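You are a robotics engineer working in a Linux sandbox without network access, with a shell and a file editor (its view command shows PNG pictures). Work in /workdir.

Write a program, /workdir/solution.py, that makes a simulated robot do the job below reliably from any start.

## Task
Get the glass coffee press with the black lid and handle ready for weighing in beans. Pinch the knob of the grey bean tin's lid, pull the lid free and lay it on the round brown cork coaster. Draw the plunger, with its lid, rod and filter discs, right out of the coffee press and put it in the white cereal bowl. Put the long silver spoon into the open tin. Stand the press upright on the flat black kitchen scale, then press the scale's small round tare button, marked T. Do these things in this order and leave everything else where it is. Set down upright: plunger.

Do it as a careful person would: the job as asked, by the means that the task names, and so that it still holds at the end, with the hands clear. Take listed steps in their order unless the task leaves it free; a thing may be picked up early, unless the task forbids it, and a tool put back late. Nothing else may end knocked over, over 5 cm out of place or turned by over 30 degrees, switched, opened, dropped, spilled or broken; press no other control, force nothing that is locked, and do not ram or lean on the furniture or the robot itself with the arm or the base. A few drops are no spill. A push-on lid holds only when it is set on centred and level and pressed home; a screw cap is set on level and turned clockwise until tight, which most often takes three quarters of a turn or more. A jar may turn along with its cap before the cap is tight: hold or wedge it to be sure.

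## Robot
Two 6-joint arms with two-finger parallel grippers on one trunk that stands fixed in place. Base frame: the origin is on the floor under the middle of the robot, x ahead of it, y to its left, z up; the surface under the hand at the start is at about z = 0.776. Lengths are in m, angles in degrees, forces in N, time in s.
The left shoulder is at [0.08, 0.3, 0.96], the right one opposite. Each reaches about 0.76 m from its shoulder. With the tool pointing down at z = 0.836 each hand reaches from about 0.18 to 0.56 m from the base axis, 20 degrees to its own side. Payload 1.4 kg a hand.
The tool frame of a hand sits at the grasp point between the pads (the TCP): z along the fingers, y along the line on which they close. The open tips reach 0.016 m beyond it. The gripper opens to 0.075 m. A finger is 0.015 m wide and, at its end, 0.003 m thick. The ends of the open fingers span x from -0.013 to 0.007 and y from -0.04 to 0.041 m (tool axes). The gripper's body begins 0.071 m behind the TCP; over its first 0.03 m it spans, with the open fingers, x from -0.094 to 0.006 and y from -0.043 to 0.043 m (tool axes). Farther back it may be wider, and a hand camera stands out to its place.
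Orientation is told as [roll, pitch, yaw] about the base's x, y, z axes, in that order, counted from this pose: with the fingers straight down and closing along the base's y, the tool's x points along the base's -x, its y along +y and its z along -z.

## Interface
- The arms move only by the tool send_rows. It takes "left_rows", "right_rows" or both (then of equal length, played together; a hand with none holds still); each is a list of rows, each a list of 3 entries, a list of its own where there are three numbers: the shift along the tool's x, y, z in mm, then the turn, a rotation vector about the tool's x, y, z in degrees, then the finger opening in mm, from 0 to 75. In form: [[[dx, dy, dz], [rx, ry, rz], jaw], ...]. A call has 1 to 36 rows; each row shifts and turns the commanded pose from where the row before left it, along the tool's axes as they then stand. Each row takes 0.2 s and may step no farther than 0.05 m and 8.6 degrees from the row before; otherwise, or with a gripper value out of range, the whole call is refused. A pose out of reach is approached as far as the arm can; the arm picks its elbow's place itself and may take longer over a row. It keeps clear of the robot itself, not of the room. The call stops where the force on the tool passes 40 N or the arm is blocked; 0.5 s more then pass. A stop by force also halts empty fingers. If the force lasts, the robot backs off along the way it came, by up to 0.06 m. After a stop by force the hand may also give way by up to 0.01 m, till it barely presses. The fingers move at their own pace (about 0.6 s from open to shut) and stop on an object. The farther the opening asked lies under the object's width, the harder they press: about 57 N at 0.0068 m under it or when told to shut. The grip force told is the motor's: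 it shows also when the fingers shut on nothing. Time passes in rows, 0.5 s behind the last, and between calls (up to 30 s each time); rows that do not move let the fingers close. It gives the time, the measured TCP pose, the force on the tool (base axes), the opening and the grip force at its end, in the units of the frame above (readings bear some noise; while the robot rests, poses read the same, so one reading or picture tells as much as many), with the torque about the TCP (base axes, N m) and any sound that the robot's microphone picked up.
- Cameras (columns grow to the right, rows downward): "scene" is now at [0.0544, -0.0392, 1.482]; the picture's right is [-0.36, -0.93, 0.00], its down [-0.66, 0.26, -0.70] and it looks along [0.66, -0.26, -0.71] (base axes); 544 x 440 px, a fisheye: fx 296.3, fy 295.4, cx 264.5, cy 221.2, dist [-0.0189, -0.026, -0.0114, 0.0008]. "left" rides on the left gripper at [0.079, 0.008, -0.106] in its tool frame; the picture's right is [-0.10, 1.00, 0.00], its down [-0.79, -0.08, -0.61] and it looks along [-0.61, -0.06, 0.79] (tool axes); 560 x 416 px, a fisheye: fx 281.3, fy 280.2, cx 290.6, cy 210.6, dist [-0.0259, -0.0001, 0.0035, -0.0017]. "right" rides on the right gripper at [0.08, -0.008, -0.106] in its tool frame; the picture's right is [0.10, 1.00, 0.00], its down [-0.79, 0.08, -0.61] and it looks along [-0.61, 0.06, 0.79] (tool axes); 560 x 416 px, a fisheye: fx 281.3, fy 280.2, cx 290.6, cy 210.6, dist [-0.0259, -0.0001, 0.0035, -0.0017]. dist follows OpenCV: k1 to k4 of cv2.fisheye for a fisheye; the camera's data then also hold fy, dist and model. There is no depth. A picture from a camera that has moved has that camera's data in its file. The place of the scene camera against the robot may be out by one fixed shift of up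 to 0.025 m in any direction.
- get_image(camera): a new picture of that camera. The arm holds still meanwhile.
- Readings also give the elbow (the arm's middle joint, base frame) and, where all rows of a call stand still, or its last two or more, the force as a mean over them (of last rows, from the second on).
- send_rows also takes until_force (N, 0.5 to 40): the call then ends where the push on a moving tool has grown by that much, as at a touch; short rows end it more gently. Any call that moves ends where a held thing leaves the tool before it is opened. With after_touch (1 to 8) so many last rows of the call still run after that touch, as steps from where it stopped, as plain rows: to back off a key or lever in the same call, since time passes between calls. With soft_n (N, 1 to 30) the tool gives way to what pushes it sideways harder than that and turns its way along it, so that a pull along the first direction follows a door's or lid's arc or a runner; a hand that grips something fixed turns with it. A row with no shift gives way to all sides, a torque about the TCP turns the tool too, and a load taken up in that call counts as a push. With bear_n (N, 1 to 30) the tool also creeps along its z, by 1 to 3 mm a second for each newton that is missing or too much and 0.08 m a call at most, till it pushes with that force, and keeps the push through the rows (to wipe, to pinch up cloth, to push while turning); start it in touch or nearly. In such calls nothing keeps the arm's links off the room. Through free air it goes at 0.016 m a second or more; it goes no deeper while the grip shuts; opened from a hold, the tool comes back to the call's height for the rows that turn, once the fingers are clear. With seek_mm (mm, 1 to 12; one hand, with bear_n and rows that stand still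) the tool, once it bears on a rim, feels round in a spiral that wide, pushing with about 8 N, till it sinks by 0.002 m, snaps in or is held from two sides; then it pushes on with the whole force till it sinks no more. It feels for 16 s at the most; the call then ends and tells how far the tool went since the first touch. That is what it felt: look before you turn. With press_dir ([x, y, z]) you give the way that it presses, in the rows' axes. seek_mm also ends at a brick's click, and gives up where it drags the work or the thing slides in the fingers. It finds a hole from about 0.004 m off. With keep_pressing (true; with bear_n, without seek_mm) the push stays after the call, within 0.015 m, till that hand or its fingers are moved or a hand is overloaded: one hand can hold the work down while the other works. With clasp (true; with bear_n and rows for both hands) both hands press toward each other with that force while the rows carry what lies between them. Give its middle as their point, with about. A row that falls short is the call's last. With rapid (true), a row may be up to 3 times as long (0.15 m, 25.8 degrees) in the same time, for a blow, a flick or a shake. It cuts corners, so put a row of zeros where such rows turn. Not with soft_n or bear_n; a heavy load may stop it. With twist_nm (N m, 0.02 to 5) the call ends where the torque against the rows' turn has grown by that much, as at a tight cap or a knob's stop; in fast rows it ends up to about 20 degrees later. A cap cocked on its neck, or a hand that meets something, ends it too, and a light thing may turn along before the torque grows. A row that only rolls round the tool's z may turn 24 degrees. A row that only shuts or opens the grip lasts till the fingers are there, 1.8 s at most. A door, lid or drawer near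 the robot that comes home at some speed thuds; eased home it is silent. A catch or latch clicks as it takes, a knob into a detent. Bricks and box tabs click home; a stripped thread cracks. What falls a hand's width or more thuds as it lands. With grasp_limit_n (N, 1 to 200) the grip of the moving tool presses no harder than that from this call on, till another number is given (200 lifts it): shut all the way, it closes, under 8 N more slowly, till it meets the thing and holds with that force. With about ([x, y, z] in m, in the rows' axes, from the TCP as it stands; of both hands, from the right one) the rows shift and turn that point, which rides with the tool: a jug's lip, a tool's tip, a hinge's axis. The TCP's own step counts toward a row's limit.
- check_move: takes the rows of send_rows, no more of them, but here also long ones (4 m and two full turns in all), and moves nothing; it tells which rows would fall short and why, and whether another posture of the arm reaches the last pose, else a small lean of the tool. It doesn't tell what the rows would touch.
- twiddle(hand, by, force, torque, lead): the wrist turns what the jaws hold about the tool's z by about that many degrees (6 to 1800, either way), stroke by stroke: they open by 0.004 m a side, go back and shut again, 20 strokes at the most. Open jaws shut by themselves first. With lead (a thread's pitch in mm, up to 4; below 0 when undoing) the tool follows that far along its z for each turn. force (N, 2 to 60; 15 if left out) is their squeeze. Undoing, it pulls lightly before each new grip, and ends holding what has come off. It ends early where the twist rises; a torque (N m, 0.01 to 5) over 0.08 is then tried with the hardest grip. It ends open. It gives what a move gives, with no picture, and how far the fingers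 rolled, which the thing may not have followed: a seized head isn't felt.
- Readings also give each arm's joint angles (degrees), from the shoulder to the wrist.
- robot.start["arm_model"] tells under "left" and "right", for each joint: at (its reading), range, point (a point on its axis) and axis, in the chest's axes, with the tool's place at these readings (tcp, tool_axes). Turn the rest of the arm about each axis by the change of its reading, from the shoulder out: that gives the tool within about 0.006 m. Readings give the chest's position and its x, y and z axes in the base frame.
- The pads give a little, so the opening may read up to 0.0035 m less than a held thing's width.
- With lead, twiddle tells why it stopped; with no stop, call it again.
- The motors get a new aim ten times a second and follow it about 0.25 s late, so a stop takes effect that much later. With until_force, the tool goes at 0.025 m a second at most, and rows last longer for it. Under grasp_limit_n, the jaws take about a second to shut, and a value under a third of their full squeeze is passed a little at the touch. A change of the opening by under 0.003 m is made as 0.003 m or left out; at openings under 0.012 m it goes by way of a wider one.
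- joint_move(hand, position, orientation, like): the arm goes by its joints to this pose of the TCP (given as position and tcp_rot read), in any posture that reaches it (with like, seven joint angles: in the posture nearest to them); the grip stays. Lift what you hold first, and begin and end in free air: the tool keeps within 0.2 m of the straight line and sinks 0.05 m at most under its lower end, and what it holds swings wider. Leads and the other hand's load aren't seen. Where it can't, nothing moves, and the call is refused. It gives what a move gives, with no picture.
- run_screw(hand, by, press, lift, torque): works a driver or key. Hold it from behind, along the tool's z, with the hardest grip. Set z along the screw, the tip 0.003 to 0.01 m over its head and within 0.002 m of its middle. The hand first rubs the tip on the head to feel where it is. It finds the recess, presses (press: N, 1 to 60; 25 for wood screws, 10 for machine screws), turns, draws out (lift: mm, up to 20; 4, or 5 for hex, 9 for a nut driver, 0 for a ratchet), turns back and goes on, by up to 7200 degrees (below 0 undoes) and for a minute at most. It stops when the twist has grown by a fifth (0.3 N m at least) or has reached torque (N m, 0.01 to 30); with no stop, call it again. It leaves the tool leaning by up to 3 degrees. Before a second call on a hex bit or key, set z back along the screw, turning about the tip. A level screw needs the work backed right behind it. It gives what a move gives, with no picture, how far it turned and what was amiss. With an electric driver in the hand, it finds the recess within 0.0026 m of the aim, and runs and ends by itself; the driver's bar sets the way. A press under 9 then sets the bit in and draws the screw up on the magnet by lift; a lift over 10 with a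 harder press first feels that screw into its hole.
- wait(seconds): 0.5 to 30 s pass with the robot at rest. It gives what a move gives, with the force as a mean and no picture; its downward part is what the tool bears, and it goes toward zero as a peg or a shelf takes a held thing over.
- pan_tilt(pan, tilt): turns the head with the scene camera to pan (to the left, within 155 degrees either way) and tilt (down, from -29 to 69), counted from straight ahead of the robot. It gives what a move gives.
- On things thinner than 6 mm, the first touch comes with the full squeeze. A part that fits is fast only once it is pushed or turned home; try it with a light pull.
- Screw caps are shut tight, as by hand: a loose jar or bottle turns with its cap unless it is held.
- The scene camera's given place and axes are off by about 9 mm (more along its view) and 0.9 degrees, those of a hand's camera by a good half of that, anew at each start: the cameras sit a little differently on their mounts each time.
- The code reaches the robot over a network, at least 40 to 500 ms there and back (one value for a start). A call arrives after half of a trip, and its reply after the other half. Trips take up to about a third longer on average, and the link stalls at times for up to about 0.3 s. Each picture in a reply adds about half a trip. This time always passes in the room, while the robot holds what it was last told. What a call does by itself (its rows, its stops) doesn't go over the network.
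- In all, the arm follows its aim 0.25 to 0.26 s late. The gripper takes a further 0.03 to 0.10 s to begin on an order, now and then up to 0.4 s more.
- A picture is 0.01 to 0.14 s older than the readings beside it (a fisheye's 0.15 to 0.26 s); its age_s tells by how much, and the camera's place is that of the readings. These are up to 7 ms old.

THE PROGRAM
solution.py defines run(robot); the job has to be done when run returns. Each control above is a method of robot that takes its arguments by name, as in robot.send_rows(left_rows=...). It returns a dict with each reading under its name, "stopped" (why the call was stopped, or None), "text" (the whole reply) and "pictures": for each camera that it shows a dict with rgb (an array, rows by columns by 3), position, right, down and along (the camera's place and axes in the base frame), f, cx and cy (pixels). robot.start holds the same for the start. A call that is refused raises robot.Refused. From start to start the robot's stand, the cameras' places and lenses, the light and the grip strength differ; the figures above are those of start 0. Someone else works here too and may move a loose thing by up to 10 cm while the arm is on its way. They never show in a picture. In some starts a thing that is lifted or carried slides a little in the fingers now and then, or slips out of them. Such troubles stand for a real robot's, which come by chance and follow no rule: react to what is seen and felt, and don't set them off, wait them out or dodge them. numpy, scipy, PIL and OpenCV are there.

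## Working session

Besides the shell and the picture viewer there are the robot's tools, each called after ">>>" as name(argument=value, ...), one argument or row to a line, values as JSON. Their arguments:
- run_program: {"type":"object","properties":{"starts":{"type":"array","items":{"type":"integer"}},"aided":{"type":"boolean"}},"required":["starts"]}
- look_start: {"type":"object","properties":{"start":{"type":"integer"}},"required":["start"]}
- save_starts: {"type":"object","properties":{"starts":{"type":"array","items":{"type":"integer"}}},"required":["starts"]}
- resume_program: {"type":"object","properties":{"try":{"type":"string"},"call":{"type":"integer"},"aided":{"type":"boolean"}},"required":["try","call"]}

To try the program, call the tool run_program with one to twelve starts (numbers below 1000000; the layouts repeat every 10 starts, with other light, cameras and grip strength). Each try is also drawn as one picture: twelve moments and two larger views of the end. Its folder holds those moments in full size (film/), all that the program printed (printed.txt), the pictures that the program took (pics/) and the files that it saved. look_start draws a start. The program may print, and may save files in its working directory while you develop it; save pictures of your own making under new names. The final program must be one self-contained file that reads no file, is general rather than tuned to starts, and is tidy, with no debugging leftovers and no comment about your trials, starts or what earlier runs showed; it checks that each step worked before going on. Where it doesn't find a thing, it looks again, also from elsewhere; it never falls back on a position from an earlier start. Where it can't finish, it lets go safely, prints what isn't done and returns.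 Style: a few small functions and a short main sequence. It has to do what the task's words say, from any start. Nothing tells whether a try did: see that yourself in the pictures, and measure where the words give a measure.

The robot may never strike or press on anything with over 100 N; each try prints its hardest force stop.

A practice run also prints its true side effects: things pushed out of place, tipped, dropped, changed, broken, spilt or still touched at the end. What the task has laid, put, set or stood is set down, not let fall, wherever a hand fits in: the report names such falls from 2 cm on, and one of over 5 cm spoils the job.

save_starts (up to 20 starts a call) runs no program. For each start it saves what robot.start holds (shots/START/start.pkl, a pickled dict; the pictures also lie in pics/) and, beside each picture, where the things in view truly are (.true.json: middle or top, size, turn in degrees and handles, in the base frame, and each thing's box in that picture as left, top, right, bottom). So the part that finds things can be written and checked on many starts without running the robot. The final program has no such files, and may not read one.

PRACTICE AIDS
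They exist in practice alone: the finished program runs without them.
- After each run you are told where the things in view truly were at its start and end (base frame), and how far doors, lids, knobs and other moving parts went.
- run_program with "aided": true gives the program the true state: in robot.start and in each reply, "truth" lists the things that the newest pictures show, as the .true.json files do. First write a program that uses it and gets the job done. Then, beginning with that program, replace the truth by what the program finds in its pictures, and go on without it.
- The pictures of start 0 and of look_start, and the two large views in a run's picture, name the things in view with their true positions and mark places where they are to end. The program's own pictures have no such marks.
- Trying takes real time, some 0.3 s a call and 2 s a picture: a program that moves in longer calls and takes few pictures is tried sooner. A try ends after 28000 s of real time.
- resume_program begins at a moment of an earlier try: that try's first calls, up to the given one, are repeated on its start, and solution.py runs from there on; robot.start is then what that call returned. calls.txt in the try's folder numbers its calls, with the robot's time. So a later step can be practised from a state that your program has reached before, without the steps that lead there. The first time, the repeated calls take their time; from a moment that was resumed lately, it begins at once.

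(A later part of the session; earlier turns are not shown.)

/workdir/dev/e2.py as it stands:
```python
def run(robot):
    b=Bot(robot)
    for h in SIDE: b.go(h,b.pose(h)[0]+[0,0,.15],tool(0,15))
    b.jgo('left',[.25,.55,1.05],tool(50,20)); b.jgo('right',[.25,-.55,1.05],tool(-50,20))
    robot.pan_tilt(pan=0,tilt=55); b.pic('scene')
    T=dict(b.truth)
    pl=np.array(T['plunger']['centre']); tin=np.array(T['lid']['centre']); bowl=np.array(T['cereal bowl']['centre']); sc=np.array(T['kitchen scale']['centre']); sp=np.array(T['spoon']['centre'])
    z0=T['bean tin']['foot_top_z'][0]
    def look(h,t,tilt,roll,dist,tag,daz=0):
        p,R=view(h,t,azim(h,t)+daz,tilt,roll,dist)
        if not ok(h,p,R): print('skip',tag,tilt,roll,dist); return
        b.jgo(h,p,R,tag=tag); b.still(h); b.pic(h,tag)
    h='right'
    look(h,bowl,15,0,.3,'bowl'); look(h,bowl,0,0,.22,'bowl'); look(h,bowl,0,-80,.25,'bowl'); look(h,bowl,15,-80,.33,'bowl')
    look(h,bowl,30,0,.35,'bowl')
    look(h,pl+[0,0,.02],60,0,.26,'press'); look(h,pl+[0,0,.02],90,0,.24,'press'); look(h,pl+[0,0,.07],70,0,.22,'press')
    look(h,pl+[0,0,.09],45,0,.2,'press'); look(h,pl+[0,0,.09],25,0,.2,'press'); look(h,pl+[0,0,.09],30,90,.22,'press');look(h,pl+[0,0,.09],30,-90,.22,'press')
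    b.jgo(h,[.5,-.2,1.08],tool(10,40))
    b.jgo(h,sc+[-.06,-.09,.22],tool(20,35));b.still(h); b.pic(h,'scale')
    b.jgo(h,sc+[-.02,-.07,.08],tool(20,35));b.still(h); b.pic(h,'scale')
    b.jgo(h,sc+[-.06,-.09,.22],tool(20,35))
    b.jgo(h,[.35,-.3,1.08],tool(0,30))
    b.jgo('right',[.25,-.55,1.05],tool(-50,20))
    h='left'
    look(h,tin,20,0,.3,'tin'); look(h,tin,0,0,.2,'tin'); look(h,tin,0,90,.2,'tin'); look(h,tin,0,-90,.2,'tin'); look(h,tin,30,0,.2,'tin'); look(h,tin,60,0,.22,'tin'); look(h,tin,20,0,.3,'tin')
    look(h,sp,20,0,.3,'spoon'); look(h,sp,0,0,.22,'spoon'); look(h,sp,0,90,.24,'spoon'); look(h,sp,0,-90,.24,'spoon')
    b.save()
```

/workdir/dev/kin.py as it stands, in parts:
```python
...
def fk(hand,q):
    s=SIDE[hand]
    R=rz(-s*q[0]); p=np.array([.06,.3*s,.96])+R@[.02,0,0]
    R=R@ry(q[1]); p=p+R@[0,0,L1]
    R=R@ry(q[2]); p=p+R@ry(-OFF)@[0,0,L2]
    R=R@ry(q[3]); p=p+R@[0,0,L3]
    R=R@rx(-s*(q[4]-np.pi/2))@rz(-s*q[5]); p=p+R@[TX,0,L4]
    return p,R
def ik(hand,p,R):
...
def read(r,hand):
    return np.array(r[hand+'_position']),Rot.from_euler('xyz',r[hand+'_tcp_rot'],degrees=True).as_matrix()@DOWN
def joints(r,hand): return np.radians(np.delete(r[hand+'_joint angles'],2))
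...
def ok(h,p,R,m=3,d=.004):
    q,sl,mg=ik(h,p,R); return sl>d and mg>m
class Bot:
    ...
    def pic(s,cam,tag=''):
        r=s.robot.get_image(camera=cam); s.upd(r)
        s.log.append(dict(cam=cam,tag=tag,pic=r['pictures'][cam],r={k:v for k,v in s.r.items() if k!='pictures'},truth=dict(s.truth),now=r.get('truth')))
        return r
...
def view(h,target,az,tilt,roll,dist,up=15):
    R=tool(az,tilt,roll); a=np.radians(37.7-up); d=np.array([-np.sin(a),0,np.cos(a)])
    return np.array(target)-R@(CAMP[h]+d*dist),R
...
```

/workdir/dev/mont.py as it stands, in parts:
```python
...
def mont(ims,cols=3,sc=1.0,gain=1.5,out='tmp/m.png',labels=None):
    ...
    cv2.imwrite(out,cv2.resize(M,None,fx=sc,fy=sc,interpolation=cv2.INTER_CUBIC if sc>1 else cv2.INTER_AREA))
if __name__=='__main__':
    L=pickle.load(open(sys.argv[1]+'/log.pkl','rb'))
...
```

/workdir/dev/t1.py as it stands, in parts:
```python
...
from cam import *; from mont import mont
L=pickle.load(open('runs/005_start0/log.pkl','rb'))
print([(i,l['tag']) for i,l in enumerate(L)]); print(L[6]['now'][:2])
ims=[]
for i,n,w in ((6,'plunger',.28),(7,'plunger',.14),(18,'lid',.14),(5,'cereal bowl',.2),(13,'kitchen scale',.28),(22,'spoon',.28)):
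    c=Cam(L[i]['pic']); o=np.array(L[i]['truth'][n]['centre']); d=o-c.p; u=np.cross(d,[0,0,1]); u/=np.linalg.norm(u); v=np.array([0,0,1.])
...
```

View /workdir/tmp/m.png

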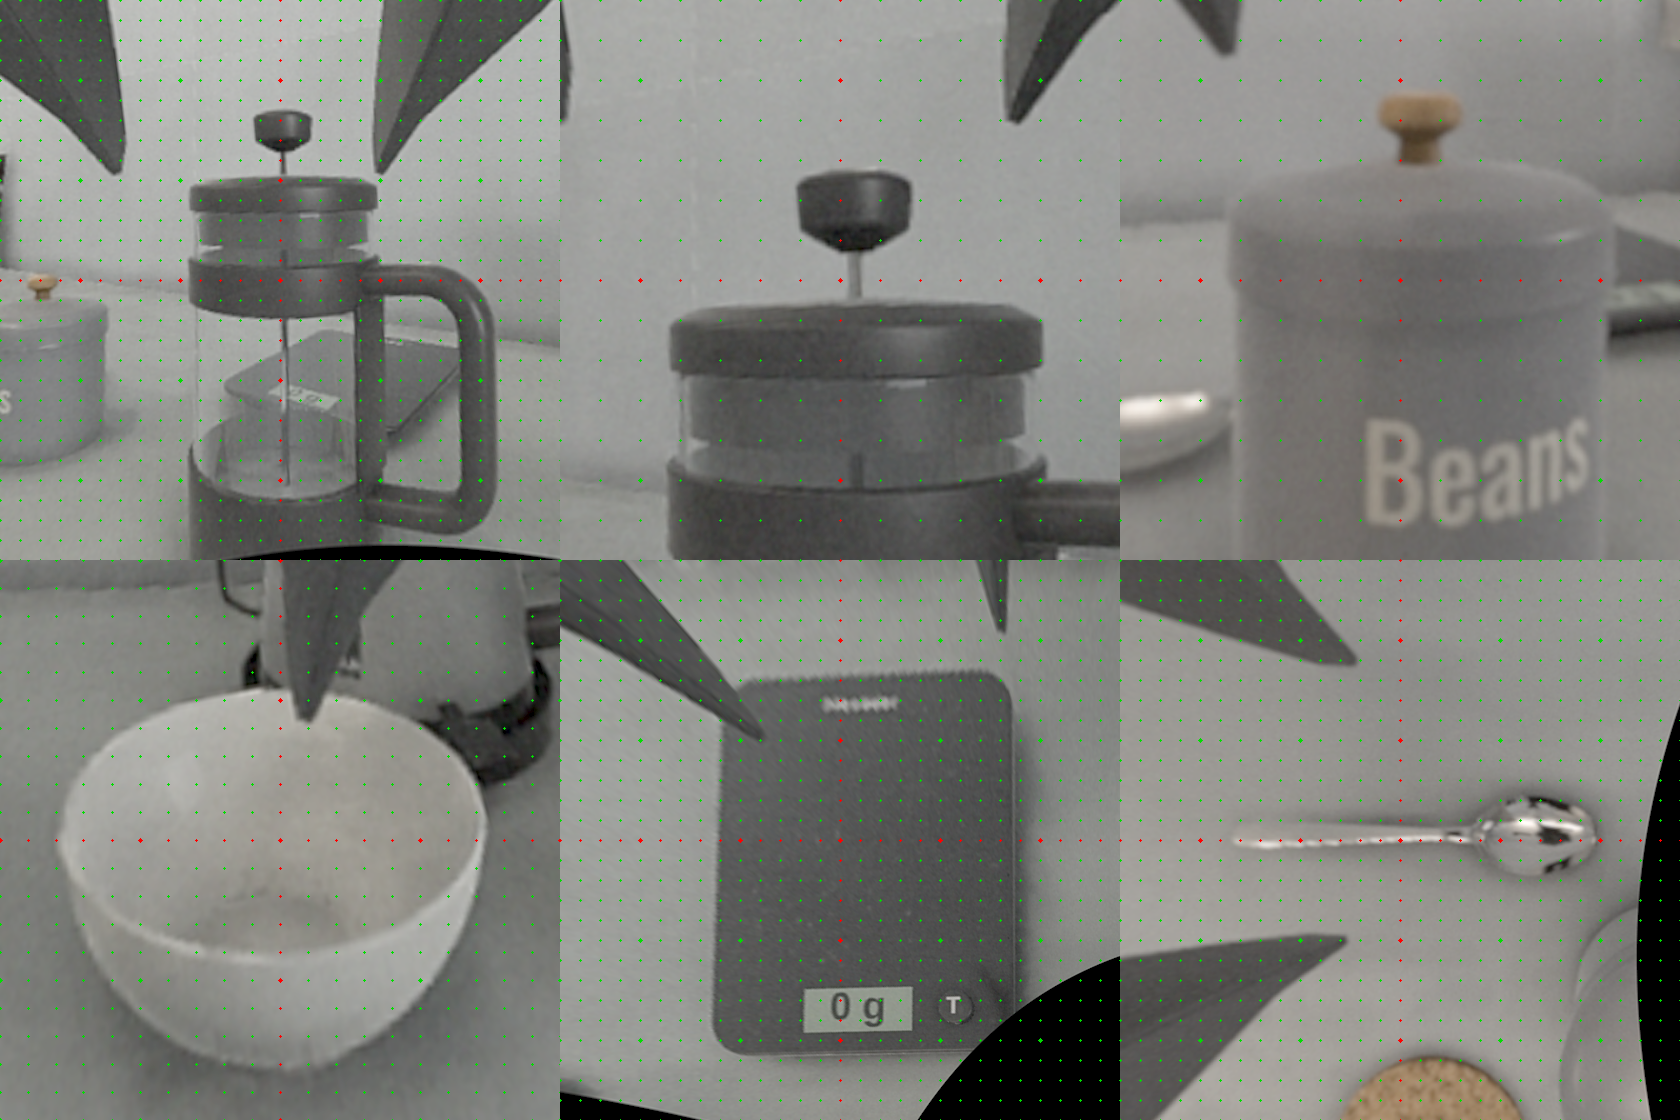

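```bash
cd /workdir; cat > dev/vis.py <<'E'
import numpy as np,cv2,pickle,copy
from scipy.spatial.transform import Rotation as Rot
def turn(v): return Rot.from_rotvec(v).as_matrix()
class View:
    def __init__(s,pic):
        s.rgb=pic['rgb']; s.p=np.array(pic['position'],float)
        s.R=Rot.from_matrix(np.column_stack([pic['right'],pic['down'],pic['along']])).as_matrix()
        s.f=np.array([pic['f'],pic['fy']]); s.c=np.array([pic['cx'],pic['cy']]); s.k=np.array(pic['dist'])
        lg=np.log(cv2.GaussianBlur(s.rgb.astype(np.float32),(0,0),.7)+25)
        s.maps=np.dstack([lg.mean(2),lg[...,0]-lg[...,2],(lg[...,0]+lg[...,2])/2-lg[...,1]])
        s.valid=np.ones(s.rgb.shape[:2],np.float32)
    def project(s,P):
        Q=(P-s.p)@s.R; r=np.hypot(Q[...,0],Q[...,1])+1e-12; t=np.minimum(np.arctan2(r,Q[...,2]),1.3); t2=t*t
        d=t*(1+t2*(s.k[0]+t2*(s.k[1]+t2*(s.k[2]+t2*s.k[3]))))
        return Q[...,:2]*(d/r)[...,None]*s.f+s.c
    def ray(s,uv):
        m=(np.asarray(uv,float)-s.c)/s.f; d=np.linalg.norm(m,axis=-1)+1e-12; t=d
        for _ in range(8): t2=t*t; t=np.minimum(d/(1+t2*(s.k[0]+t2*(s.k[1]+t2*(s.k[2]+t2*s.k[3])))),1.3)
        return np.concatenate([m*(np.sin(t)/d)[...,None],np.cos(t)[...,None]],-1)@s.R.T
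    def plane(s,o,u,v,w,h,res):
        a,b=np.meshgrid(np.arange(-w/2,w/2,res),np.arange(h/2,-h/2,-res))
        uv=s.project(o+a[...,None]*u+b[...,None]*v).astype(np.float32)
        return cv2.remap(s.rgb,uv[...,0],uv[...,1],cv2.INTER_CUBIC)
def sample(im,uv): return cv2.remap(im,uv.astype(np.float32),None,cv2.INTER_LINEAR)
def lathe(prof,x=0,y=0,sy=1):
    a=np.linspace(0,2*np.pi,48,endpoint=False)
    return np.concatenate([np.c_[x+r*np.cos(a),y+sy*r*np.sin(a),np.full(48,z)] for r,z in prof])/1000
def ball(x,z,r,w):
    return lathe([(r*np.cos(t),z+r*np.sin(t)) for t in np.linspace(-1.4,1.4,9)],x,0,w/r)
def slab(w,d,r,zs,y=0): return np.concatenate([lathe([(r,z) for z in zs],i*(w/2-r),y+j*(d/2-r)) for i in(-1,1) for j in(-1,1)])
def outline(parts,eye,n=160):
    """parts front to back irrelevant; returns pts, outward dirs, tone"""
    c=np.mean([p.mean(0) for p,_ in parts],0); w=c-eye; w/=np.linalg.norm(w)
    u=np.cross(w,[.31,.95,.02]); u/=np.linalg.norm(u); v=np.cross(w,u)
    flat=lambda P:((P-eye)@np.c_[u,v])/np.maximum((P-eye)@w,1e-3)[:,None]
    H=[p[cv2.convexHull((flat(p)*1000).astype(np.float32),returnPoints=False)[:,0]] for p,_ in parts]
    Ls=[np.r_[0,np.cumsum(np.linalg.norm(np.roll(flat(h),-1,0)-flat(h),axis=1))] for h in H]
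    step=sum(l[-1] for l in Ls)/n
    out=[]
    for i,(h,l) in enumerate(zip(H,Ls)):
        t=np.arange(step/2,l[-1],step); k=np.searchsorted(l,t)-1; e=np.roll(h,-1,0)-h
        P=h[k]+e[k]*((t-l[k])/(l[k+1]-l[k]))[:,None]; N=np.cross(e[k],P-eye); N/=np.linalg.norm(N,axis=1)[:,None]
        keep=np.ones(len(P),bool); F=flat(P+N*.001)
        for j,g in enumerate(H):
            if j!=i and (j<i or parts[j][1]==parts[i][1]):
                G=flat(g); E=np.roll(G,-1,0)-G; D=F[:,None]-G
                keep&=(E[:,0]*D[...,1]-E[:,1]*D[...,0]).min(1)<0
        out.append((P[keep],N[keep],np.full(keep.sum(),parts[i][1]),np.full(keep.sum(),i)))
    return [np.concatenate(a) for a in zip(*out)]
DARK,LIGHT,WOOD,GREY=range(4)
def response(d,tone):
    """d: inside minus outside, (...,3)"""
    g=np.sqrt((d[...,0]/.035)**2+(d[...,2]/.015)**2)
    return np.choose(tone,[-d[...,0]/.08,d[...,0]/.06,d[...,1]/.06,g*.7])
def edges(view,P,N,tone,reach):
    uv=view.project(P); n=view.project(P+N*1e-4)-uv; n/=np.linalg.norm(n,axis=1)[:,None]+1e-12
    t=np.arange(-reach-1,reach+1.1,.5); S=uv[:,None]+n[:,None]*t[:,None]
    m=sample(view.maps,S); ok=sample(view.valid,S)>.99
    r=np.maximum(response(m[:,:-4]-m[:,4:],tone[:,None]),0)*(ok[:,:-4]&ok[:,4:]); t=t[2:-2]
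    pk=(r[:,1:-1]>=r[:,:-2])&(r[:,1:-1]>r[:,2:])
    k=1+np.argmax(np.tanh(r[:,1:-1]/1.5)*pk*np.exp(-.5*(t[1:-1]/(.7*reach))**2),1); i=np.arange(len(k))
    a,b,c=r[i,k-1],r[i,k],r[i,k+1]
    off=t[k]+.25*np.clip((c-a)/np.maximum(2*b-a-c,1e-6),-1,1)
    seen=ok[:,ok.shape[1]//2]
    return uv+n*off[:,None],n,np.tanh(b)**2*pk[i,k-1]*seen*(a>0)*(c>0),seen
S0=dict(br=47.5,bz=45,bb=45,nr=47.5,n0=127,n1=149,lr=49,l0=173,l1=186,l2=190,kr=14.5,k0=203,k1=210,k2=222,hx=97,hr=9,hw=10,h0=35,h1=139,
 tr=45.5,t0=76,t1=93,t2=98,wr=10.5,w0=112,w1=118,b0=30,b1=48,b2=62,b3=71,b4=74.5,sr=16,s0=3,dw=62,dd=25,dy=-86)
def models(S):
    g=type('g',(),S)
    hp=[(50,g.h1),(g.hx-16,g.h1),(g.hx-5,g.h1-5),(g.hx,g.h1-16),(g.hx,g.h0+16),(g.hx-5,g.h0+5),(g.hx-16,g.h0),(50,g.h0)]
    B=[ball(x,z,g.hr,g.hw) for x,z in hp]
    jug=[(lathe([(g.bb,0),(g.br,4),(g.br,g.bz)]),DARK),(lathe([(g.nr,g.n0),(g.nr,g.n1)]),DARK)]+[(np.r_[a,b],DARK) for a,b in zip(B,B[1:])]
    top=[(lathe([(g.lr,g.l0),(g.lr,g.l1),(42,g.l2),(3,g.l2+2)]),DARK),(lathe([(5,g.k0),(g.kr-1,g.k1),(g.kr,g.k2),(10,224.5)]),DARK)]
    tin=[(lathe([(g.tr,0),(g.tr,90)]),GREY)]
    lid=[(lathe([(6,g.w0-3),(g.wr,g.w0),(g.wr,g.w1),(8,119.5)]),WOOD),(lathe([(5,102),(5,110)]),WOOD),(lathe([(48,g.t0),(48,g.t1),(42,g.t2),(5,102)]),GREY)]
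    return dict(press=top+jug,jug=jug,tin=lid+tin,can=tin,coaster=[(lathe([(50,0),(50,6)]),WOOD)],
      bowl=[(lathe([(g.b0,0),(g.b1,12),(g.b2,28),(g.b3,48),(g.b4,66),(g.b4-1,68)]),LIGHT)],
      scale=[(slab(g.dw,g.dd,.1,[18],g.dy),LIGHT),(slab(170,220,g.sr,[g.s0,18]),DARK)])
def placed(l):
    T=l['truth']; z=T['bean tin']['foot_top_z'][0]; o={}
    for m,n in (('press','plunger'),('tin','bean tin'),('coaster','coaster'),('bowl','cereal bowl'),('scale','kitchen scale')):
        if n in T: o[m]=(np.r_[T[n]['centre'][:2],z],turn([0,0,np.radians(T[n]['yaw'])]))
    return o
def handmask(view,hand):
    m=np.ones(view.rgb.shape[:2],np.uint8)
    poly=np.array([(209,174),(218,176),(223,334),(286,334),(286,305),(368,300),(354,163),(364,161),(398,210),(458,250),(483,296),(440,416),(150,416),(106,298),(136,255),(186,218)]) if hand=='left' else np.array([(219,165),(230,166),(219,288),(295,289),(295,318),(351,318),(351,178),(363,175),(390,215),(430,247),(457,290),(400,416),(170,416),(117,290),(140,246),(190,208)])
    cv2.fillPoly(m,[poly.astype(np.int32)],0)
    v,u=np.indices(m.shape); m[np.hypot(u-view.c[0],v-view.c[1])>290]=0
    view.valid=m.astype(np.float32)
def draw(view,items,im=None,col=(0,255,0)):
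    im=view.rgb[...,::-1].copy() if im is None else im
    for parts,(p,R) in items:
        P=outline(parts,(view.p-p)@R)[0]
        for u,v in view.project(P@R.T+p):
            if 0<=u<im.shape[1]-1 and 0<=v<im.shape[0]-1: im[int(round(v)),int(round(u))]=col
    return im
E
cat > dev/t2.py <<'E'
import sys; sys.path.insert(0,'dev')
from vis import *; from mont import mont
import kin
from scipy.optimize import least_squares
def moved(v0,x,tcp):
    v=copy.copy(v0); D=turn(x[3:]); v.p=tcp+D@(v0.p-tcp)+x[:3]; v.R=D@v0.R; return v
def contours(v,M,obj):
    A=[]
    for m,(p,R) in obj.items():
        if (p-v.p)@v.R[:,2]<0.03: continue
        n=int(np.clip(40/np.linalg.norm(p-v.p),40,200))*(3 if m=='press' else 1)
        P,N,t,k=outline(M[m],(v.p-p)@R,n); A.append((P@R.T+p,N@R.T,t,np.array([m]*len(t))))
    return [np.concatenate(a) for a in zip(*A)]
def fitcam(l,M,x=None,sched=(24,18,12,8,5,3,3)):
    v0=View(l['pic']); h=l['cam']
    if h!='scene': handmask(v0,h); tcp=kin.read(l['r'],h)[0]
    else: tcp=v0.p
    x=np.zeros(6) if x is None else x.copy(); obj=placed(l); sig=np.r_[[.02]*3,[.1]*3]
    for reach in sched:
        v=moved(v0,x,tcp); P,N,t,nm=contours(v,M,obj); E,n,w,seen=edges(v,P,N,t,reach)
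        f=lambda x:((moved(v0,x,tcp).project(P)-E)*n).sum(1)
        for _ in range(4):
            r=f(x); J=np.stack([(f(x+d*1e-5)-r)/1e-5 for d in np.eye(6)],1); W=w/(1+(r/(.25*reach))**2)**2/(.4*reach)**2
            x=x-np.linalg.solve(J.T@(J*W[:,None])+np.diag(sig**-2.),J.T@(W*r)+x/sig**2)
    r=f(x)
    return x,moved(v0,x,tcp),(w*(abs(r)<1)).sum()/max(seen.sum(),1),seen.sum(),(E,n,w*(abs(r)<2.5),nm)
def best(l,M):
    rng=np.random.default_rng(0)
    c=[fitcam(l,M,np.r_[rng.normal(0,.005,3),rng.normal(0,.035,3)]*(k>0)) for k in range(6)]
    return max(c,key=lambda c:c[2]*c[3])
if __name__=='__main__':
    import json,os
    M=models(json.load(open('dev/S.json')) if os.path.exists('dev/S.json') else S0)
    for run in sys.argv[1:]:
        L=pickle.load(open(run+'/log.pkl','rb')); ims=[]; X=[]
        for i,l in enumerate(L):
            x,v,q,ns,_=best(l,M); X.append((x,q,ns))
            R=kin.read(l['r'],l['cam'])[1] if l['cam']!='scene' else np.eye(3)
            print(i,l['cam'][0],l['tag'],'q %.2f'%q,ns,'base',np.round(x[:3]*1000,1),np.round(np.degrees(x[3:]),1),'tool',np.round(x[:3]@R*1000,1),np.round(np.degrees(x[3:]@R),1),np.round(np.degrees(kin.joints(l['r'],l['cam']))) if l['cam']!='scene' else '')
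            ims.append(draw(v,[(M[m],o) for m,o in placed(l).items() if (o[0]-v.p)@v.R[:,2]>.03]))
        pickle.dump(X,open('tmp/'+run.split('/')[-1]+'_x.pkl','wb'))
        if run==sys.argv[1]: mont([ims[i] for i in (1,5,6,9,13,17) if i<len(ims)],3,1.15)
E
time python3 dev/t2.py runs/005_start0 runs/005_start3
```

```text
0 s  q 0.78 245 base [ -4.4 -16.  -13.6] [ 1.3 -0.6  0.7] tool [ -4.4 -16.  -13.6] [ 1.3 -0.6  0.7] 
1 r bowl q 0.53 396 base [-6.9 -0.9 12.5] [ 0.5 -2.  -1.2] tool [  3.3  -0.4 -13.9] [ 0.  -2.1  1.2] [  7.   2. 105.  58.  91.   2.]
2 r bowl q 0.61 341 base [-2.   0.5 10.1] [ 0.1 -2.3 -0.8] tool [  1.9   0.7 -10.1] [ 0.1 -2.3  0.8] [ 6. 34. 76. 69. 90.  1.]
3 r bowl q 0.74 225 base [ 1.1 -3.8 11.3] [ 0.9 -1.9 -0.9] tool [  3.7  -1.3 -11.3] [ 1.8 -1.1  0.9] [  9.  26.  84.  70.  90. -76.]
4 r bowl q 0.67 262 base [-3.1 -4.6 11.5] [ 1.2 -2.1 -0.3] tool [  4.3  -0.4 -12.1] [ 2.  -1.2  0.5] [  5.  -3. 104.  64.  90. -80.]
5 r bowl q 0.59 358 base [-10.6   0.3  11.5] [ 0.7 -2.5 -1.2] tool [  3.4   1.2 -15.2] [ 0.2 -2.5  1.3] [  7. -29. 130.  48.  91.   2.]
6 r press q 0.50 493 base [-15.7  -6.8  10.2] [ 1.6 -1.6 -0.5] tool [ -0.3   2.1 -19.8] [ 0.1 -2.2  0.7] [ 33. -37. 151.   6.  92.   2.]
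7 r press q 0.56 358 base [-18.4  -7.6   8.7] [ 1.6 -1.9  0.1] tool [ -1.4   2.7 -21.5] [-0.3 -2.4  0.4] [ 33. -34. 151.  -7.  93.   1.]
8 r press q 0.49 321 base [-19.5  -5.6  14.3] [ 1.2 -1.8 -1.1] tool [  3.6   5.  -24. ] [ 0.7 -2.2  0.9] [ 32.  -9. 107.  36.  92.   1.]
9 r press q 0.56 333 base [-13.5  -1.7  15.3] [ 0.9 -2.  -1. ] tool [  4.8   5.4 -19.2] [ 0.6 -2.2  0.8] [32. 16. 68. 71. 90.  1.]
10 r press q 0.58 220 base [-13.6   1.1  19.2] [ 1.1 -2.1 -1.3] tool [  7.9  -0.2 -22.1] [-2.3 -0.8  1.1] [23.  0. 90. 60. 86. 84.]
11 r press q 0.62 277 base [-9.2 -2.6 20.8] [ 0.6 -1.3 -1.1] tool [ -2.6  -2.4 -22.6] [1.5 0.7 0.9] [ 38.  -4.  95.  59.  94. -82.]
12 r scale q 0.85 74 base [ -6.2 -13.1  15.5] [ 2.  -0.3  0.1] tool [ -1.2 -10.3 -18.5] [-1.5 -0.9  0.9] [18. 53. 24. 66. 89. -0.]
13 r scale q 0.74 145 base [-13.6 -12.8  16.4] [ 1.2 -1.  -0.6] tool [  4.9  -7.3 -23.3] [-0.3 -1.4  0.9] [19. 60. 44. 41. 89. -1.]
14 l tin q 0.59 343 base [0.6 0.6 4. ] [ 0.6 -0.7  0.9] tool [-1.7  0.8 -3.7] [-1.1 -0.4 -0.6] [25.  2. 93. 65. 91.  1.]
15 l tin q 0.70 323 base [ 0.  -4.6  5.9] [ 0.4 -0.9  0.8] tool [-4.2  1.9 -5.9] [-0.7  0.7 -0.8] [ 30.  31.  71.  78.  90. -83.]
16 l tin q 0.60 239 base [-0.7  4.5  5. ] [0.1 0.2 0.6] tool [-3.9  2.5 -5. ] [-0.2  0.  -0.6] [18. 36. 64. 81. 90. 83.]
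17 l tin q 0.43 437 base [3.3 2.7 3.7] [ 0.2 -0.3  0.8] tool [-3.6  3.8 -2.2] [-0.6 -0.2 -0.5] [ 24.   7. 109.  35.  91.   2.]
18 l tin q 0.42 442 base [-0.6  4.4  5.6] [ 0.1 -0.3  0.8] tool [-3.7  3.8 -4.8] [-0.8 -0.3 -0.2] [ 25. -21. 156. -15.  91.   1.]
19 l tin q 0.58 344 base [0.6 0.6 3.8] [ 0.5 -0.6  0.8] tool [-1.6  0.8 -3.4] [-1.  -0.4 -0.5] [25.  2. 94. 65. 91.  2.]
20 l spoon q 0.57 279 base [1.5 0.9 4.1] [ 0.3 -0.4  0.8] tool [-2.8  1.  -3.3] [-0.6 -0.4 -0.6] [ 6. 15. 98. 47. 91.  1.]
21 l spoon q 0.75 190 base [ 6.8 -1.9  0.9] [0.4 1.1 1. ] tool [-1.4  6.9 -1. ] [ 1.1  0.3 -1. ] [  8.  47.  58.  76.  90. -86.]
22 l spoon q 0.88 164 base [3.4 6.  0.7] [-1.1  2.1  0.7] tool [-6.4 -2.7 -0.7] [-1.9  1.3 -0.8] [ 2. 51. 49. 79. 90. 86.]
0 s  q 0.75 236 base [-15.4 -12.7   2.7] [ 0.4 -0.7  0.6] tool [-15.4 -12.7   2.7] [ 0.4 -0.7  0.6] 
1 r bowl q 0.53 371 base [ 0.5 -1.3 -0.3] [-1.3  3.   1.5] tool [-0.3 -1.3  0.4] [ 0.7  3.1 -1.8] [  3.   6. 102.  57.  90.   1.]
2 r bowl q 0.63 331 base [ 1.9 -0.1  1.5] [-1.3  2.2  2.1] tool [-1.9 -0.1 -1.4] [ 1.3  2.2 -2.1] [ 3. 40. 69. 71. 90.  1.]
3 r bowl q 0.76 220 base [ 1.5 -0.6 -0.5] [-0.3  2.9  2.1] tool [ 0.4 -1.6  0.5] [-2.8  0.9 -2.1] [  5.  31.  78.  72.  90. -75.]
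4 r bowl q 0.70 213 base [-0.3 -0.1 -5.2] [-0.3  3.3  1.8] tool [0.3 1.6 4.9] [-3.3  0.3 -1.8] [  1.   2. 102.  62.  90. -81.]
5 r bowl q 0.60 349 base [-2.  -0.7 -4.5] [-1.8  2.8  0.6] tool [ 4.  -0.6  2.9] [ 1.2  2.9 -1.3] [  3. -24. 129.  45.  90.   1.]
6 r press q 0.52 581 base [  3.5  -8.9 -11.7] [-3.1  1.8  0.2] tool [10.5 -9.5  5.3] [ 0.8  2.9 -1.8] [ 29. -32. 151.   1.  93.   2.]
7 r press q 0.50 475 base [  2.8  -5.9 -13.1] [-3.1  1.9 -0.2] tool [12.4 -6.4  4.3] [ 0.8  3.  -1.8] [ 29. -30. 151. -11.  92.   0.]
8 r press q 0.44 366 base [-4.4 -3.4 -5.2] [-3.6  1.7  0.2] tool [ 7.5 -1.1 -0.3] [ 1.6  3.1 -1.9] [ 28.  -6. 106.  34.  91.   1.]
9 r press q 0.54 378 base [-5.1 -8.4 -0.6] [-3.1  1.6  1.2] tool [ 7.8 -5.3 -3. ] [ 1.3  2.8 -2. ] [27. 19. 66. 70. 91.  1.]
10 r press q 0.49 250 base [-2.8 -5.6 -2.6] [-3.2  2.6  0.7] tool [-3.8 -5.6 -0.1] [ 3.7 -1.2 -1.5] [19.  3. 88. 60. 87. 84.]
11 r press q 0.55 318 base [ 0.7 -6.6 -2.4] [-3.7  2.4  1.5] tool [6.3 3.1 0.9] [-3.8  1.3 -2.4] [ 33.  -1.  95.  57.  93. -83.]
12 r scale q 0.61 151 base [-10.4 -10.1  -7.8] [-3.5  3.1 -1. ] tool [15.2 -6.1 -1.3] [ 2.4  4.  -0.5] [15. 56. 21. 67. 87. -4.]
13 r scale q 0.36 154 base [-14.7 -13.8   1.6] [-3.2  6.  -2.7] tool [ 14.3  -8.  -11.9] [2.4 6.7 1.7] [15. 72. 23. 51. 87. -4.]
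14 l tin q 0.65 375 base [-2.8 -3.2 -1.2] [-0.7 -0.1  5.6] tool [ 1.5 -4.1  0.7] [-1.4 -0.4 -5.4] [27. 10. 85. 65. 91.  2.]
15 l tin q 0.74 301 base [-7.1  5.1  0.5] [ 0.6 -0.7  5.7] tool [ 1.8 -8.5 -0.6] [-0.4  0.9 -5.7] [ 30.  41.  56.  82.  90. -84.]
16 l tin q 0.51 486 base [-1.2 -2.9 -1.3] [-1.4  0.4  5.2] tool [ 0.5 -3.1  1.2] [-1.2 -0.2 -5.2] [ 26.  16. 100.  35.  90.   0.]
17 l tin q 0.49 509 base [-0.4 -1.6 -0.2] [-3.7  1.5  2.9] tool [ 0.  -1.6  0.3] [-0.5 -0.2 -4.9] [ 27.  -9. 149. -20.  92.   1.]
18 l tin q 0.64 378 base [-2.9 -3.1 -0.8] [-0.7 -0.2  5.4] tool [ 1.6 -4.1  0.3] [-1.4 -0.4 -5.3] [26. 10. 86. 64. 91.  1.]
19 l spoon q 0.67 278 base [ 1.2 -3.1 -0.5] [-1.5 -0.3  5.2] tool [-1.3 -2.9  1.1] [-0.5 -0.4 -5.4] [ 9. 23. 88. 48. 91.  1.]
real	0m25.010s
user	0m24.764s
sys	0m0.235s
```

View /workdir/tmp/m.png

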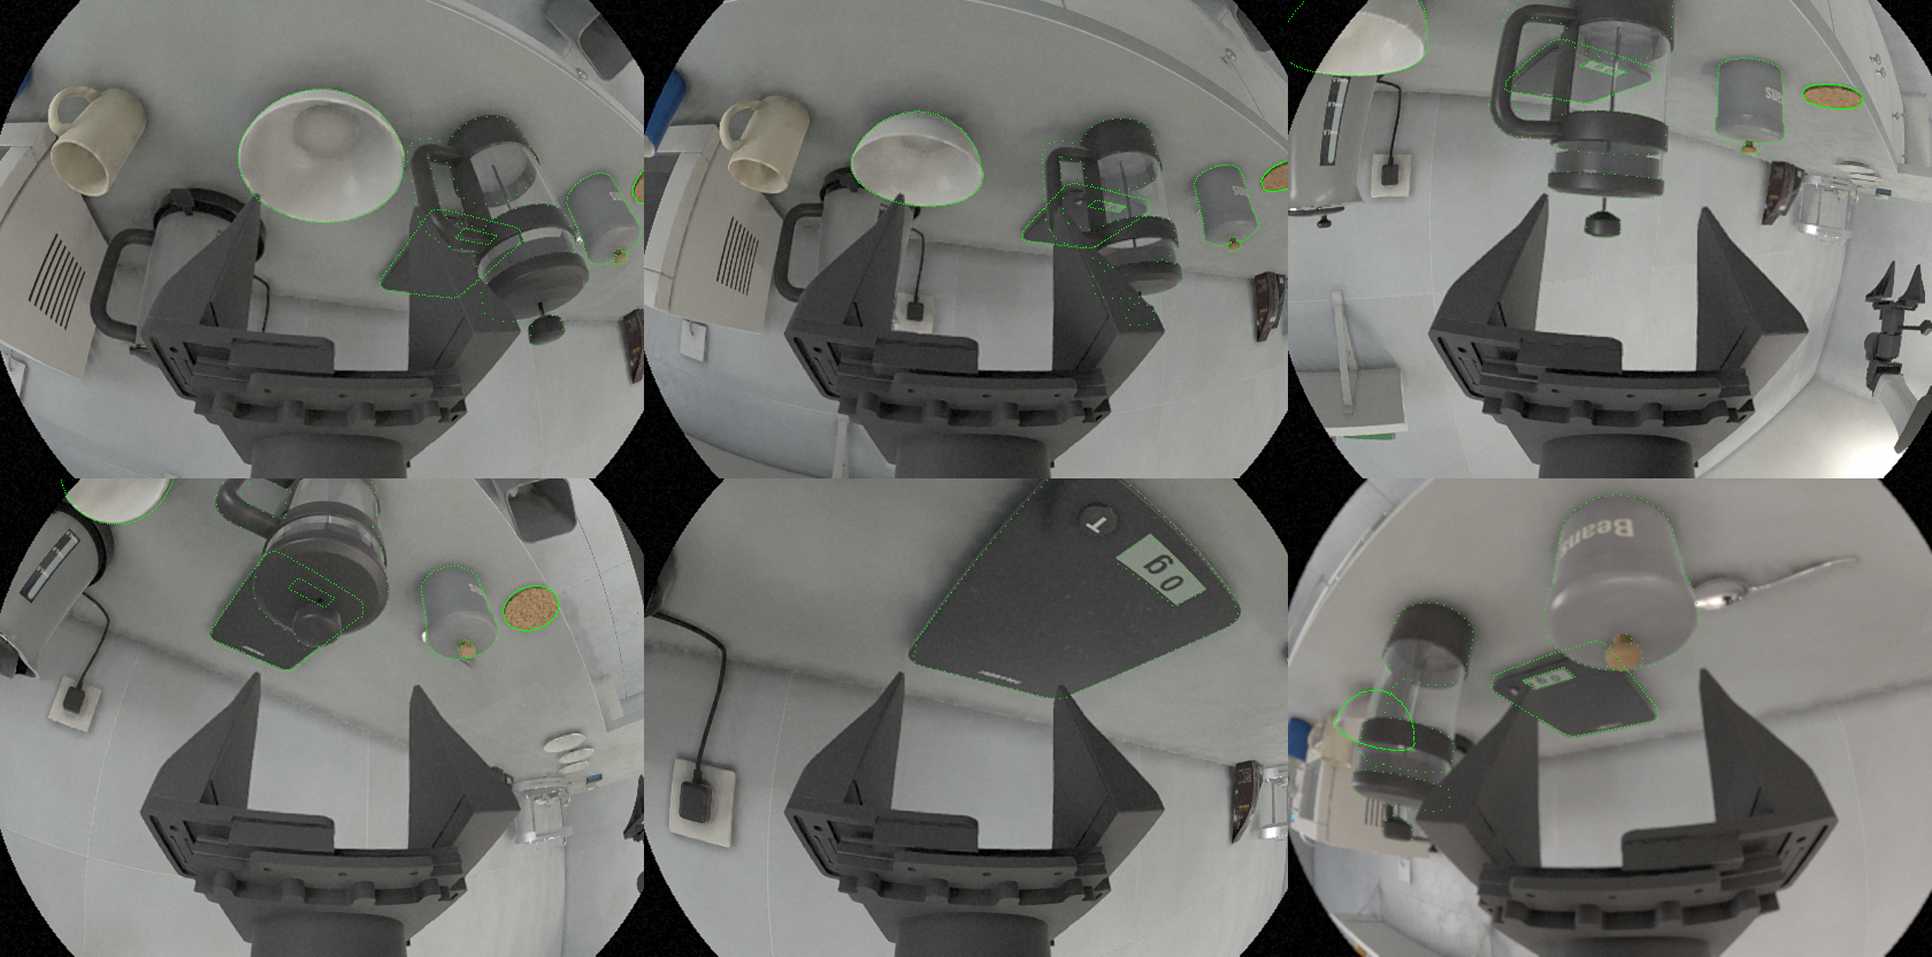

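```bash
cd /workdir; cat > dev/t3.py <<'E'
import sys,json,os; sys.path.insert(0,'dev')
from t2 import *
S=dict(S0); S.update(h0=42,hx=96,bz=44)
if os.path.exists('dev/S.json'): S=json.load(open('dev/S.json'))
runs=sys.argv[1:]
D=[]
for run in runs:
    L=pickle.load(open(run+'/log.pkl','rb')); X=pickle.load(open('tmp/'+run.split('/')[-1]+'_x.pkl','rb'))
    D+=[[l,x[0]] for l,x in zip(L,X) if l['cam']!='scene' and x[1]>.4]
own=dict(press='br bz bb nr n0 n1 lr l0 l1 l2 kr k0 k1 k2 hx hr hw h0 h1',tin='tr t0 t1 t2 wr w0 w1',bowl='b0 b1 b2 b3 b4',scale='sr s0 dw dd dy')
from scipy.spatial import cKDTree
for it in range(4):
    M=models(S); Md={k:models({**S,k:S[k]+.5}) for k in S}
    A={m:[np.eye(len(own[m].split()))*.5,np.zeros(len(own[m].split()))] for m in own}; qs=[]
    for d in D:
        l=d[0]; d[1],v,q,ns,_=fitcam(l,M,d[1],(5,3,3)); qs.append(q)
        for m,(p,R) in placed(l).items():
            if m not in own or np.linalg.norm(p-v.p)>.45 or (p-v.p)@v.R[:,2]<.03: continue
            eye=(v.p-p)@R; P,N,t,k=outline(M[m],eye,700 if m=='press' else 300); E,n,w,seen=edges(v,P@R.T+p,N@R.T,t,6 if it<2 else 3)
            r=((v.project(P@R.T+p)-E)*n).sum(1); J=[]
            for key in own[m].split():
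                P2,N2,_,k2=outline(Md[key][m],eye,700 if m=='press' else 300); u2=v.project(P2@R.T+p); u=v.project(P@R.T+p)
                dist,j=cKDTree(np.c_[u2,k2*100]).query(np.c_[u,k*100])
                n2=v.project((P2+N2*1e-4)@R.T+p)-u2; n2/=np.linalg.norm(n2,axis=1)[:,None]+1e-12
                J.append(np.where(dist<4,((u2[j]-u)*(n+n2[j])/2).sum(1)/.5,0))
            J=np.array(J).T; W=w/(1+(r/(3 if it<2 else 1.2))**2)**2
            A[m][0]+=J.T@(J*W[:,None]); A[m][1]+=J.T@(W*r)
    for m in own:
        for k,dv in zip(own[m].split(),np.linalg.solve(*A[m])): S[k]=round(S[k]-float(dv)*1.2,1)
    print(np.mean(qs),S,flush=True)
json.dump(S,open('dev/S.json','w'))
E
time python3 dev/t3.py runs/005_start0 runs/005_start3; python3 dev/t2.py runs/005_start0 runs/005_start3 >/dev/null
cat > dev/t4.py <<'E'
import sys,json,os; sys.path.insert(0,'dev')
from t2 import *
np.set_printoptions(suppress=True,linewidth=200)
for run in sys.argv[1:]:
    L=pickle.load(open(run+'/log.pkl','rb')); X=pickle.load(open('tmp/'+run.split('/')[-1]+'_x.pkl','rb'))
    for h in ('left','right'):
        D=[(l,x) for l,x in zip(L,X) if l['cam']==h and x[1]*x[2]>110]
        V=[View(l['pic']) for l,x in D]
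        def res(z):
            o=[]
            for (l,x),v0 in zip(D,V):
                p,R=kin.read(l['r'],h); q=kin.ik(h,p,R)[0]; vt=moved(v0,x[0],p)
                cp,cR=(v0.p-p)@R,R.T@v0.R
                p2,R2=kin.fk(h,q+z[:6]); P=p2+R2@(cp+z[6:9]); C=R2@turn(z[9:12])@cR
                a=-cp@cR
                o.append(np.r_[(P+C@a-vt.p-vt.R@a)*1000,Rot.from_matrix(C@vt.R.T).as_rotvec(degrees=True)*4])
            return np.array(o)
        s=least_squares(lambda z:np.r_[res(z).ravel(),z/np.r_[[.05]*6,[.005]*3,[.01]*3]],np.zeros(12),loss='soft_l1')
        print(run,h,'dq',np.round(np.degrees(s.x[:6]),1),'mount',np.round(s.x[6:9]*1000,1),np.round(np.degrees(s.x[9:]),1))
        r=res(s.x); r[:,3:]/=4; print(np.round(r.T,1))
E
python3 dev/t4.py runs/005_start0 runs/005_start3
```

```text
0.6064744037250847 {'br': 48.4, 'bz': 46.7, 'bb': 45.7, 'nr': 48.0, 'n0': 127.1, 'n1': 148.7, 'lr': 48.9, 'l0': 173.0, 'l1': 185.3, 'l2': 188.0, 'kr': 14.8, 'k0': 204.5, 'k1': 209.2, 'k2': 221.3, 'hx': 96.4, 'hr': 8.2, 'hw': 9.9, 'h0': 42.5, 'h1': 140.1, 'tr': 45.5, 't0': 77.2, 't1': 92.1, 't2': 97.7, 'wr': 10.4, 'w0': 112.5, 'w1': 118.1, 'b0': 29.9, 'b1': 47.0, 'b2': 61.6, 'b3': 71.1, 'b4': 74.6, 'sr': 18.3, 's0': 3.0, 'dw': 62.3, 'dd': 25.2, 'dy': -85.4}
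0.6596039857651814 {'br': 48.8, 'bz': 48.0, 'bb': 46.0, 'nr': 48.4, 'n0': 127.2, 'n1': 148.6, 'lr': 48.7, 'l0': 172.8, 'l1': 184.6, 'l2': 187.9, 'kr': 15.0, 'k0': 204.3, 'k1': 209.3, 'k2': 220.9, 'hx': 96.8, 'hr': 7.3, 'hw': 10.0, 'h0': 42.5, 'h1': 140.9, 'tr': 45.5, 't0': 77.5, 't1': 91.7, 't2': 97.6, 'wr': 10.4, 'w0': 112.7, 'w1': 118.0, 'b0': 29.0, 'b1': 46.4, 'b2': 61.4, 'b3': 71.1, 'b4': 74.7, 'sr': 19.7, 's0': 2.8, 'dw': 62.5, 'dd': 25.4, 'dy': -85.1}
0.6870628003355208 {'br': 48.9, 'bz': 48.1, 'bb': 46.0, 'nr': 48.6, 'n0': 127.2, 'n1': 148.7, 'lr': 48.6, 'l0': 172.7, 'l1': 184.4, 'l2': 187.9, 'kr': 15.3, 'k0': 204.2, 'k1': 209.2, 'k2': 220.9, 'hx': 96.9, 'hr': 7.0, 'hw': 10.1, 'h0': 42.6, 'h1': 141.2, 'tr': 45.5, 't0': 77.6, 't1': 91.6, 't2': 97.5, 'wr': 10.5, 'w0': 113.0, 'w1': 117.8, 'b0': 28.7, 'b1': 46.3, 'b2': 61.3, 'b3': 71.2, 'b4': 74.8, 'sr': 20.2, 's0': 2.6, 'dw': 62.5, 'dd': 25.6, 'dy': -84.7}
0.6968194791455334 {'br': 49.0, 'bz': 48.2, 'bb': 46.0, 'nr': 48.8, 'n0': 127.2, 'n1': 148.7, 'lr': 48.5, 'l0': 172.6, 'l1': 184.1, 'l2': 187.9, 'kr': 15.3, 'k0': 204.1, 'k1': 209.3, 'k2': 220.9, 'hx': 96.9, 'hr': 6.8, 'hw': 10.1, 'h0': 42.7, 'h1': 141.4, 'tr': 45.5, 't0': 77.7, 't1': 91.5, 't2': 97.5, 'wr': 10.6, 'w0': 113.1, 'w1': 117.6, 'b0': 28.5, 'b1': 46.2, 'b2': 61.3, 'b3': 71.2, 'b4': 74.9, 'sr': 20.5, 's0': 2.4, 'dw': 62.6, 'dd': 25.7, 'dy': -84.5}
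runs/005_start0 left dq [-0.1 -0.2  0.5 -0.5  0.1  0.5] mount [-3.7  0.7 -3.9] [-0.6  0.1 -0. ]
[[ 2.  -0.3  1.1 -2.4 -0.   2.5  0.3 -5.4 -3.6]
 [ 0.3 -0.1 -0.1 -0.3 -1.6  1.1  1.4  0.9 -1. ]
 [ 0.5 -2.7 -1.9  0.3 -1.3  0.6  0.7  3.7 -0. ]
 [-0.1 -0.1  0.1 -0.1 -0.2 -0.2  0.1 -0.3  1.3]
 [ 0.4 -0.3  0.   0.   0.1  0.4  0.3 -2.2 -1.2]
 [-0.1 -0.3 -0.   0.4  0.1 -0.1 -0.1 -0.1 -0. ]]
runs/005_start0 right dq [ 0.4 -1.6  2.2 -2.8  0.3  1. ] mount [  4.2  -0.3 -15.2] [-0.1 -0.3  0. ]
[[ 0.2  0.7  0.3  0.2  0.2  0.5  0.8  1.5  2.6  4.5  3.1  0.4]
 [ 3.4  1.9  1.3 -0.3  2.3 -0.6 -1.5 -1.7 -1.3 -0.  -3.6 14. ]
 [ 0.3  4.5  3.7  0.9 -2.8 -6.  -6.1 -2.9  1.   0.7 -2.2  1.6]
 [-0.4 -0.2 -0.1 -0.1 -0.2  0.3  0.4  0.4  0.3  0.1  0.7 -0.2]
 [ 0.   0.1  0.1  0.2  0.2  0.1  0.2  0.1  0.1  0.6  0.3 -1.7]
 [ 0.3  0.1  0.2 -0.   0.3  0.1 -0.3 -0.1 -0.   0.1  0.6 -0.1]]
runs/005_start3 left dq [-0.1 -0.9  0.9 -0.2  1.   5.2] mount [-0.9 -2.9  3.5] [-0.  -0.1 -0. ]
[[ 0.7  0.2 -0.3 -0.2  0.6 -1.5]
 [ 0.1  0.1  0.  -1.4  0.   0.5]
 [-0.1  0.   0.8 -0.  -0.3 -0. ]
 [-0.1 -0.  -0.2 -0.2 -0.1  0.5]
 [ 0.1  0.  -0.1 -0.1  0.2  0.2]
 [-0.2 -0.5  0.   0.7 -0.   0.1]]
runs/005_start3 right dq [ 0.1  2.  -1.8  3.   1.  -1.8] mount [-1.1 -1.4 -0.4] [-0.1 -0.4 -0. ]
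[[-2.6 -6.5 -4.1 -0.8 -2.2 -2.5 -1.5  1.   2.  -0.9 -0.4]
 [-3.9 -4.9 -0.8 -1.2 -3.   2.7  1.1  1.4  1.2  0.1  6.7]
 [-1.1 -5.8 -3.9  1.9  5.3  7.5  7.9  1.1 -3.5 -1.3  0.8]
 [-0.2  0.1 -0.1 -0.4 -0.2 -0.1 -0.1  0.2  0.3  0.3  0.3]
 [-0.   0.2  0.3 -0.   0.  -0.2 -0.2 -0.3  0.1  0.1 -0.1]
 [ 0.1 -0.  -0.2 -0.3  0.3  0.1 -0.1  0.  -0.1 -0.   0.1]]
real	0m33.870s
user	0m33.680s
sys	0m0.164s
```

```bash
cd /workdir; sed -i 's/P=p2+R2@(cp+z\[6:9\])/P=p2+R2@(cp+z[6:9])+z[12:15]/; s/\[.005\]\*3,\[.01\]\*3\]\],np.zeros(12)/[.01]*3,[.01]*3,[.02]*3]],np.zeros(15)/; s/np.degrees(s.x\[9:\]),1))/np.degrees(s.x[9:12]),1),np.round(s.x[12:]*1000,1))/' dev/t4.py; python3 dev/t4.py runs/005_start0 runs/005_start3
python3 - <<'E'
import cv2,numpy as np,sys
sys.path.insert(0,'dev'); from mont import mont
ims=[]
for h in ('left','right'):
    A=np.array([cv2.imread(f'shots/{s}/pics/000_{h}.png') for s in range(60)]).astype(np.float32)
    G=np.log(A.mean(3)+20); g=np.hypot(*np.gradient(G,axis=(1,2))).mean(0)
    ims+=[A.mean(0).astype(np.uint8),np.dstack([np.clip(g*1500,0,255).astype(np.uint8)]*3)]
mont(ims,2,1.3)
E
```

```text
runs/005_start0 left dq [-0.3 -0.3 -0.1  0.2  0.1  0.3] mount [-3.9  0.7 -6.3] [-0.5  0.1 -0. ] [ 0.6 -1.5 -5.2]
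[[ 1.5  0.   1.7 -2.3 -0.   2.   0.2 -5.3 -3.3]
 [ 0.2 -0.3 -0.  -0.5 -1.8  1.   1.1  0.7 -0.8]
 [ 0.4 -2.4 -1.6  0.1 -2.9  0.5  0.7  4.   0.3]
 [-0.1 -0.   0.1 -0.1 -0.1 -0.2  0.1 -0.4  1.3]
 [ 0.4 -0.2  0.   0.   0.1  0.5  0.3 -2.1 -1.2]
 [-0.1 -0.3  0.   0.4  0.1 -0.1 -0.  -0.1 -0. ]]
runs/005_start0 right dq [-0.2 -0.4 -0.5 -1.6  0.2  0.5] mount [  2.1  -2.4 -13.9] [-0.3  0.   0. ] [-10.    0.9  -6.1]
[[-0.2 -0.4 -0.3 -0.9 -1.4  0.1  0.7  1.1  0.9  0.8  0.3 -1. ]
 [ 0.7 -1.8  1.3 -0.2  0.2  1.1 -0.  -1.  -1.9 -1.7  0.3  9.9]
 [ 0.1  0.6  0.6  1.5  0.6 -0.2 -0.1 -0.2 -0.4 -0.2 -0.7 -1.9]
 [-0.1  0.2 -0.2 -0.3 -0.2  0.2  0.2  0.4  0.5  0.5  0.5 -0.2]
 [-0.   0.1 -0.   0.1  0.2 -0.1 -0.1 -0.   0.1  0.2 -0.  -1.7]
 [ 0.3 -0.   0.1 -0.2  0.3  0.1 -0.3 -0.1 -0.   0.2  0.3 -0.1]]
runs/005_start3 left dq [ 0.  -0.7  0.2  0.3  1.   5.2] mount [-1.2 -3.4  1.3] [-0.1 -0.1 -0.1] [ 0.1  1.3 -3.7]
[[ 0.6 -0.1 -0.1 -0.2  0.6 -0.8]
 [ 0.2  0.1 -0.1 -1.3  0.2  0.5]
 [ 0.2 -0.2  0.8 -0.5 -0.1 -0. ]
 [-0.1  0.  -0.2 -0.2 -0.1  0.5]
 [ 0.1 -0.  -0.1 -0.   0.1  0.1]
 [-0.2 -0.5  0.   0.6 -0.1  0.1]]
runs/005_start3 right dq [ 0.5  0.1 -1.4  4.6  1.1 -1.4] mount [-0.2  0.7 -5. ] [ 0.  -0.5 -0.1] [ 13.    0.  -11.1]
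[[-0.2 -0.6 -0.1 -0.  -0.4 -0.5  0.3  0.2  1.   0.9 -0.3]
 [-0.1 -0.5  0.4 -0.1  0.2  1.7  0.2 -0.5 -0.7 -0.4  0.5]
 [-0.2  0.3  1.4  2.   1.1  0.1 -0.2 -1.4 -1.4 -0.2 -0.7]
 [-0.3 -0.1 -0.2 -0.4 -0.2  0.1  0.1  0.3  0.3  0.3  0.4]
 [-0.   0.2  0.2 -0.   0.  -0.1 -0.1 -0.3  0.1  0.2 -0. ]
 [ 0.1  0.  -0.1 -0.2  0.3  0.2  0.   0.  -0.1  0.   0.2]]
```

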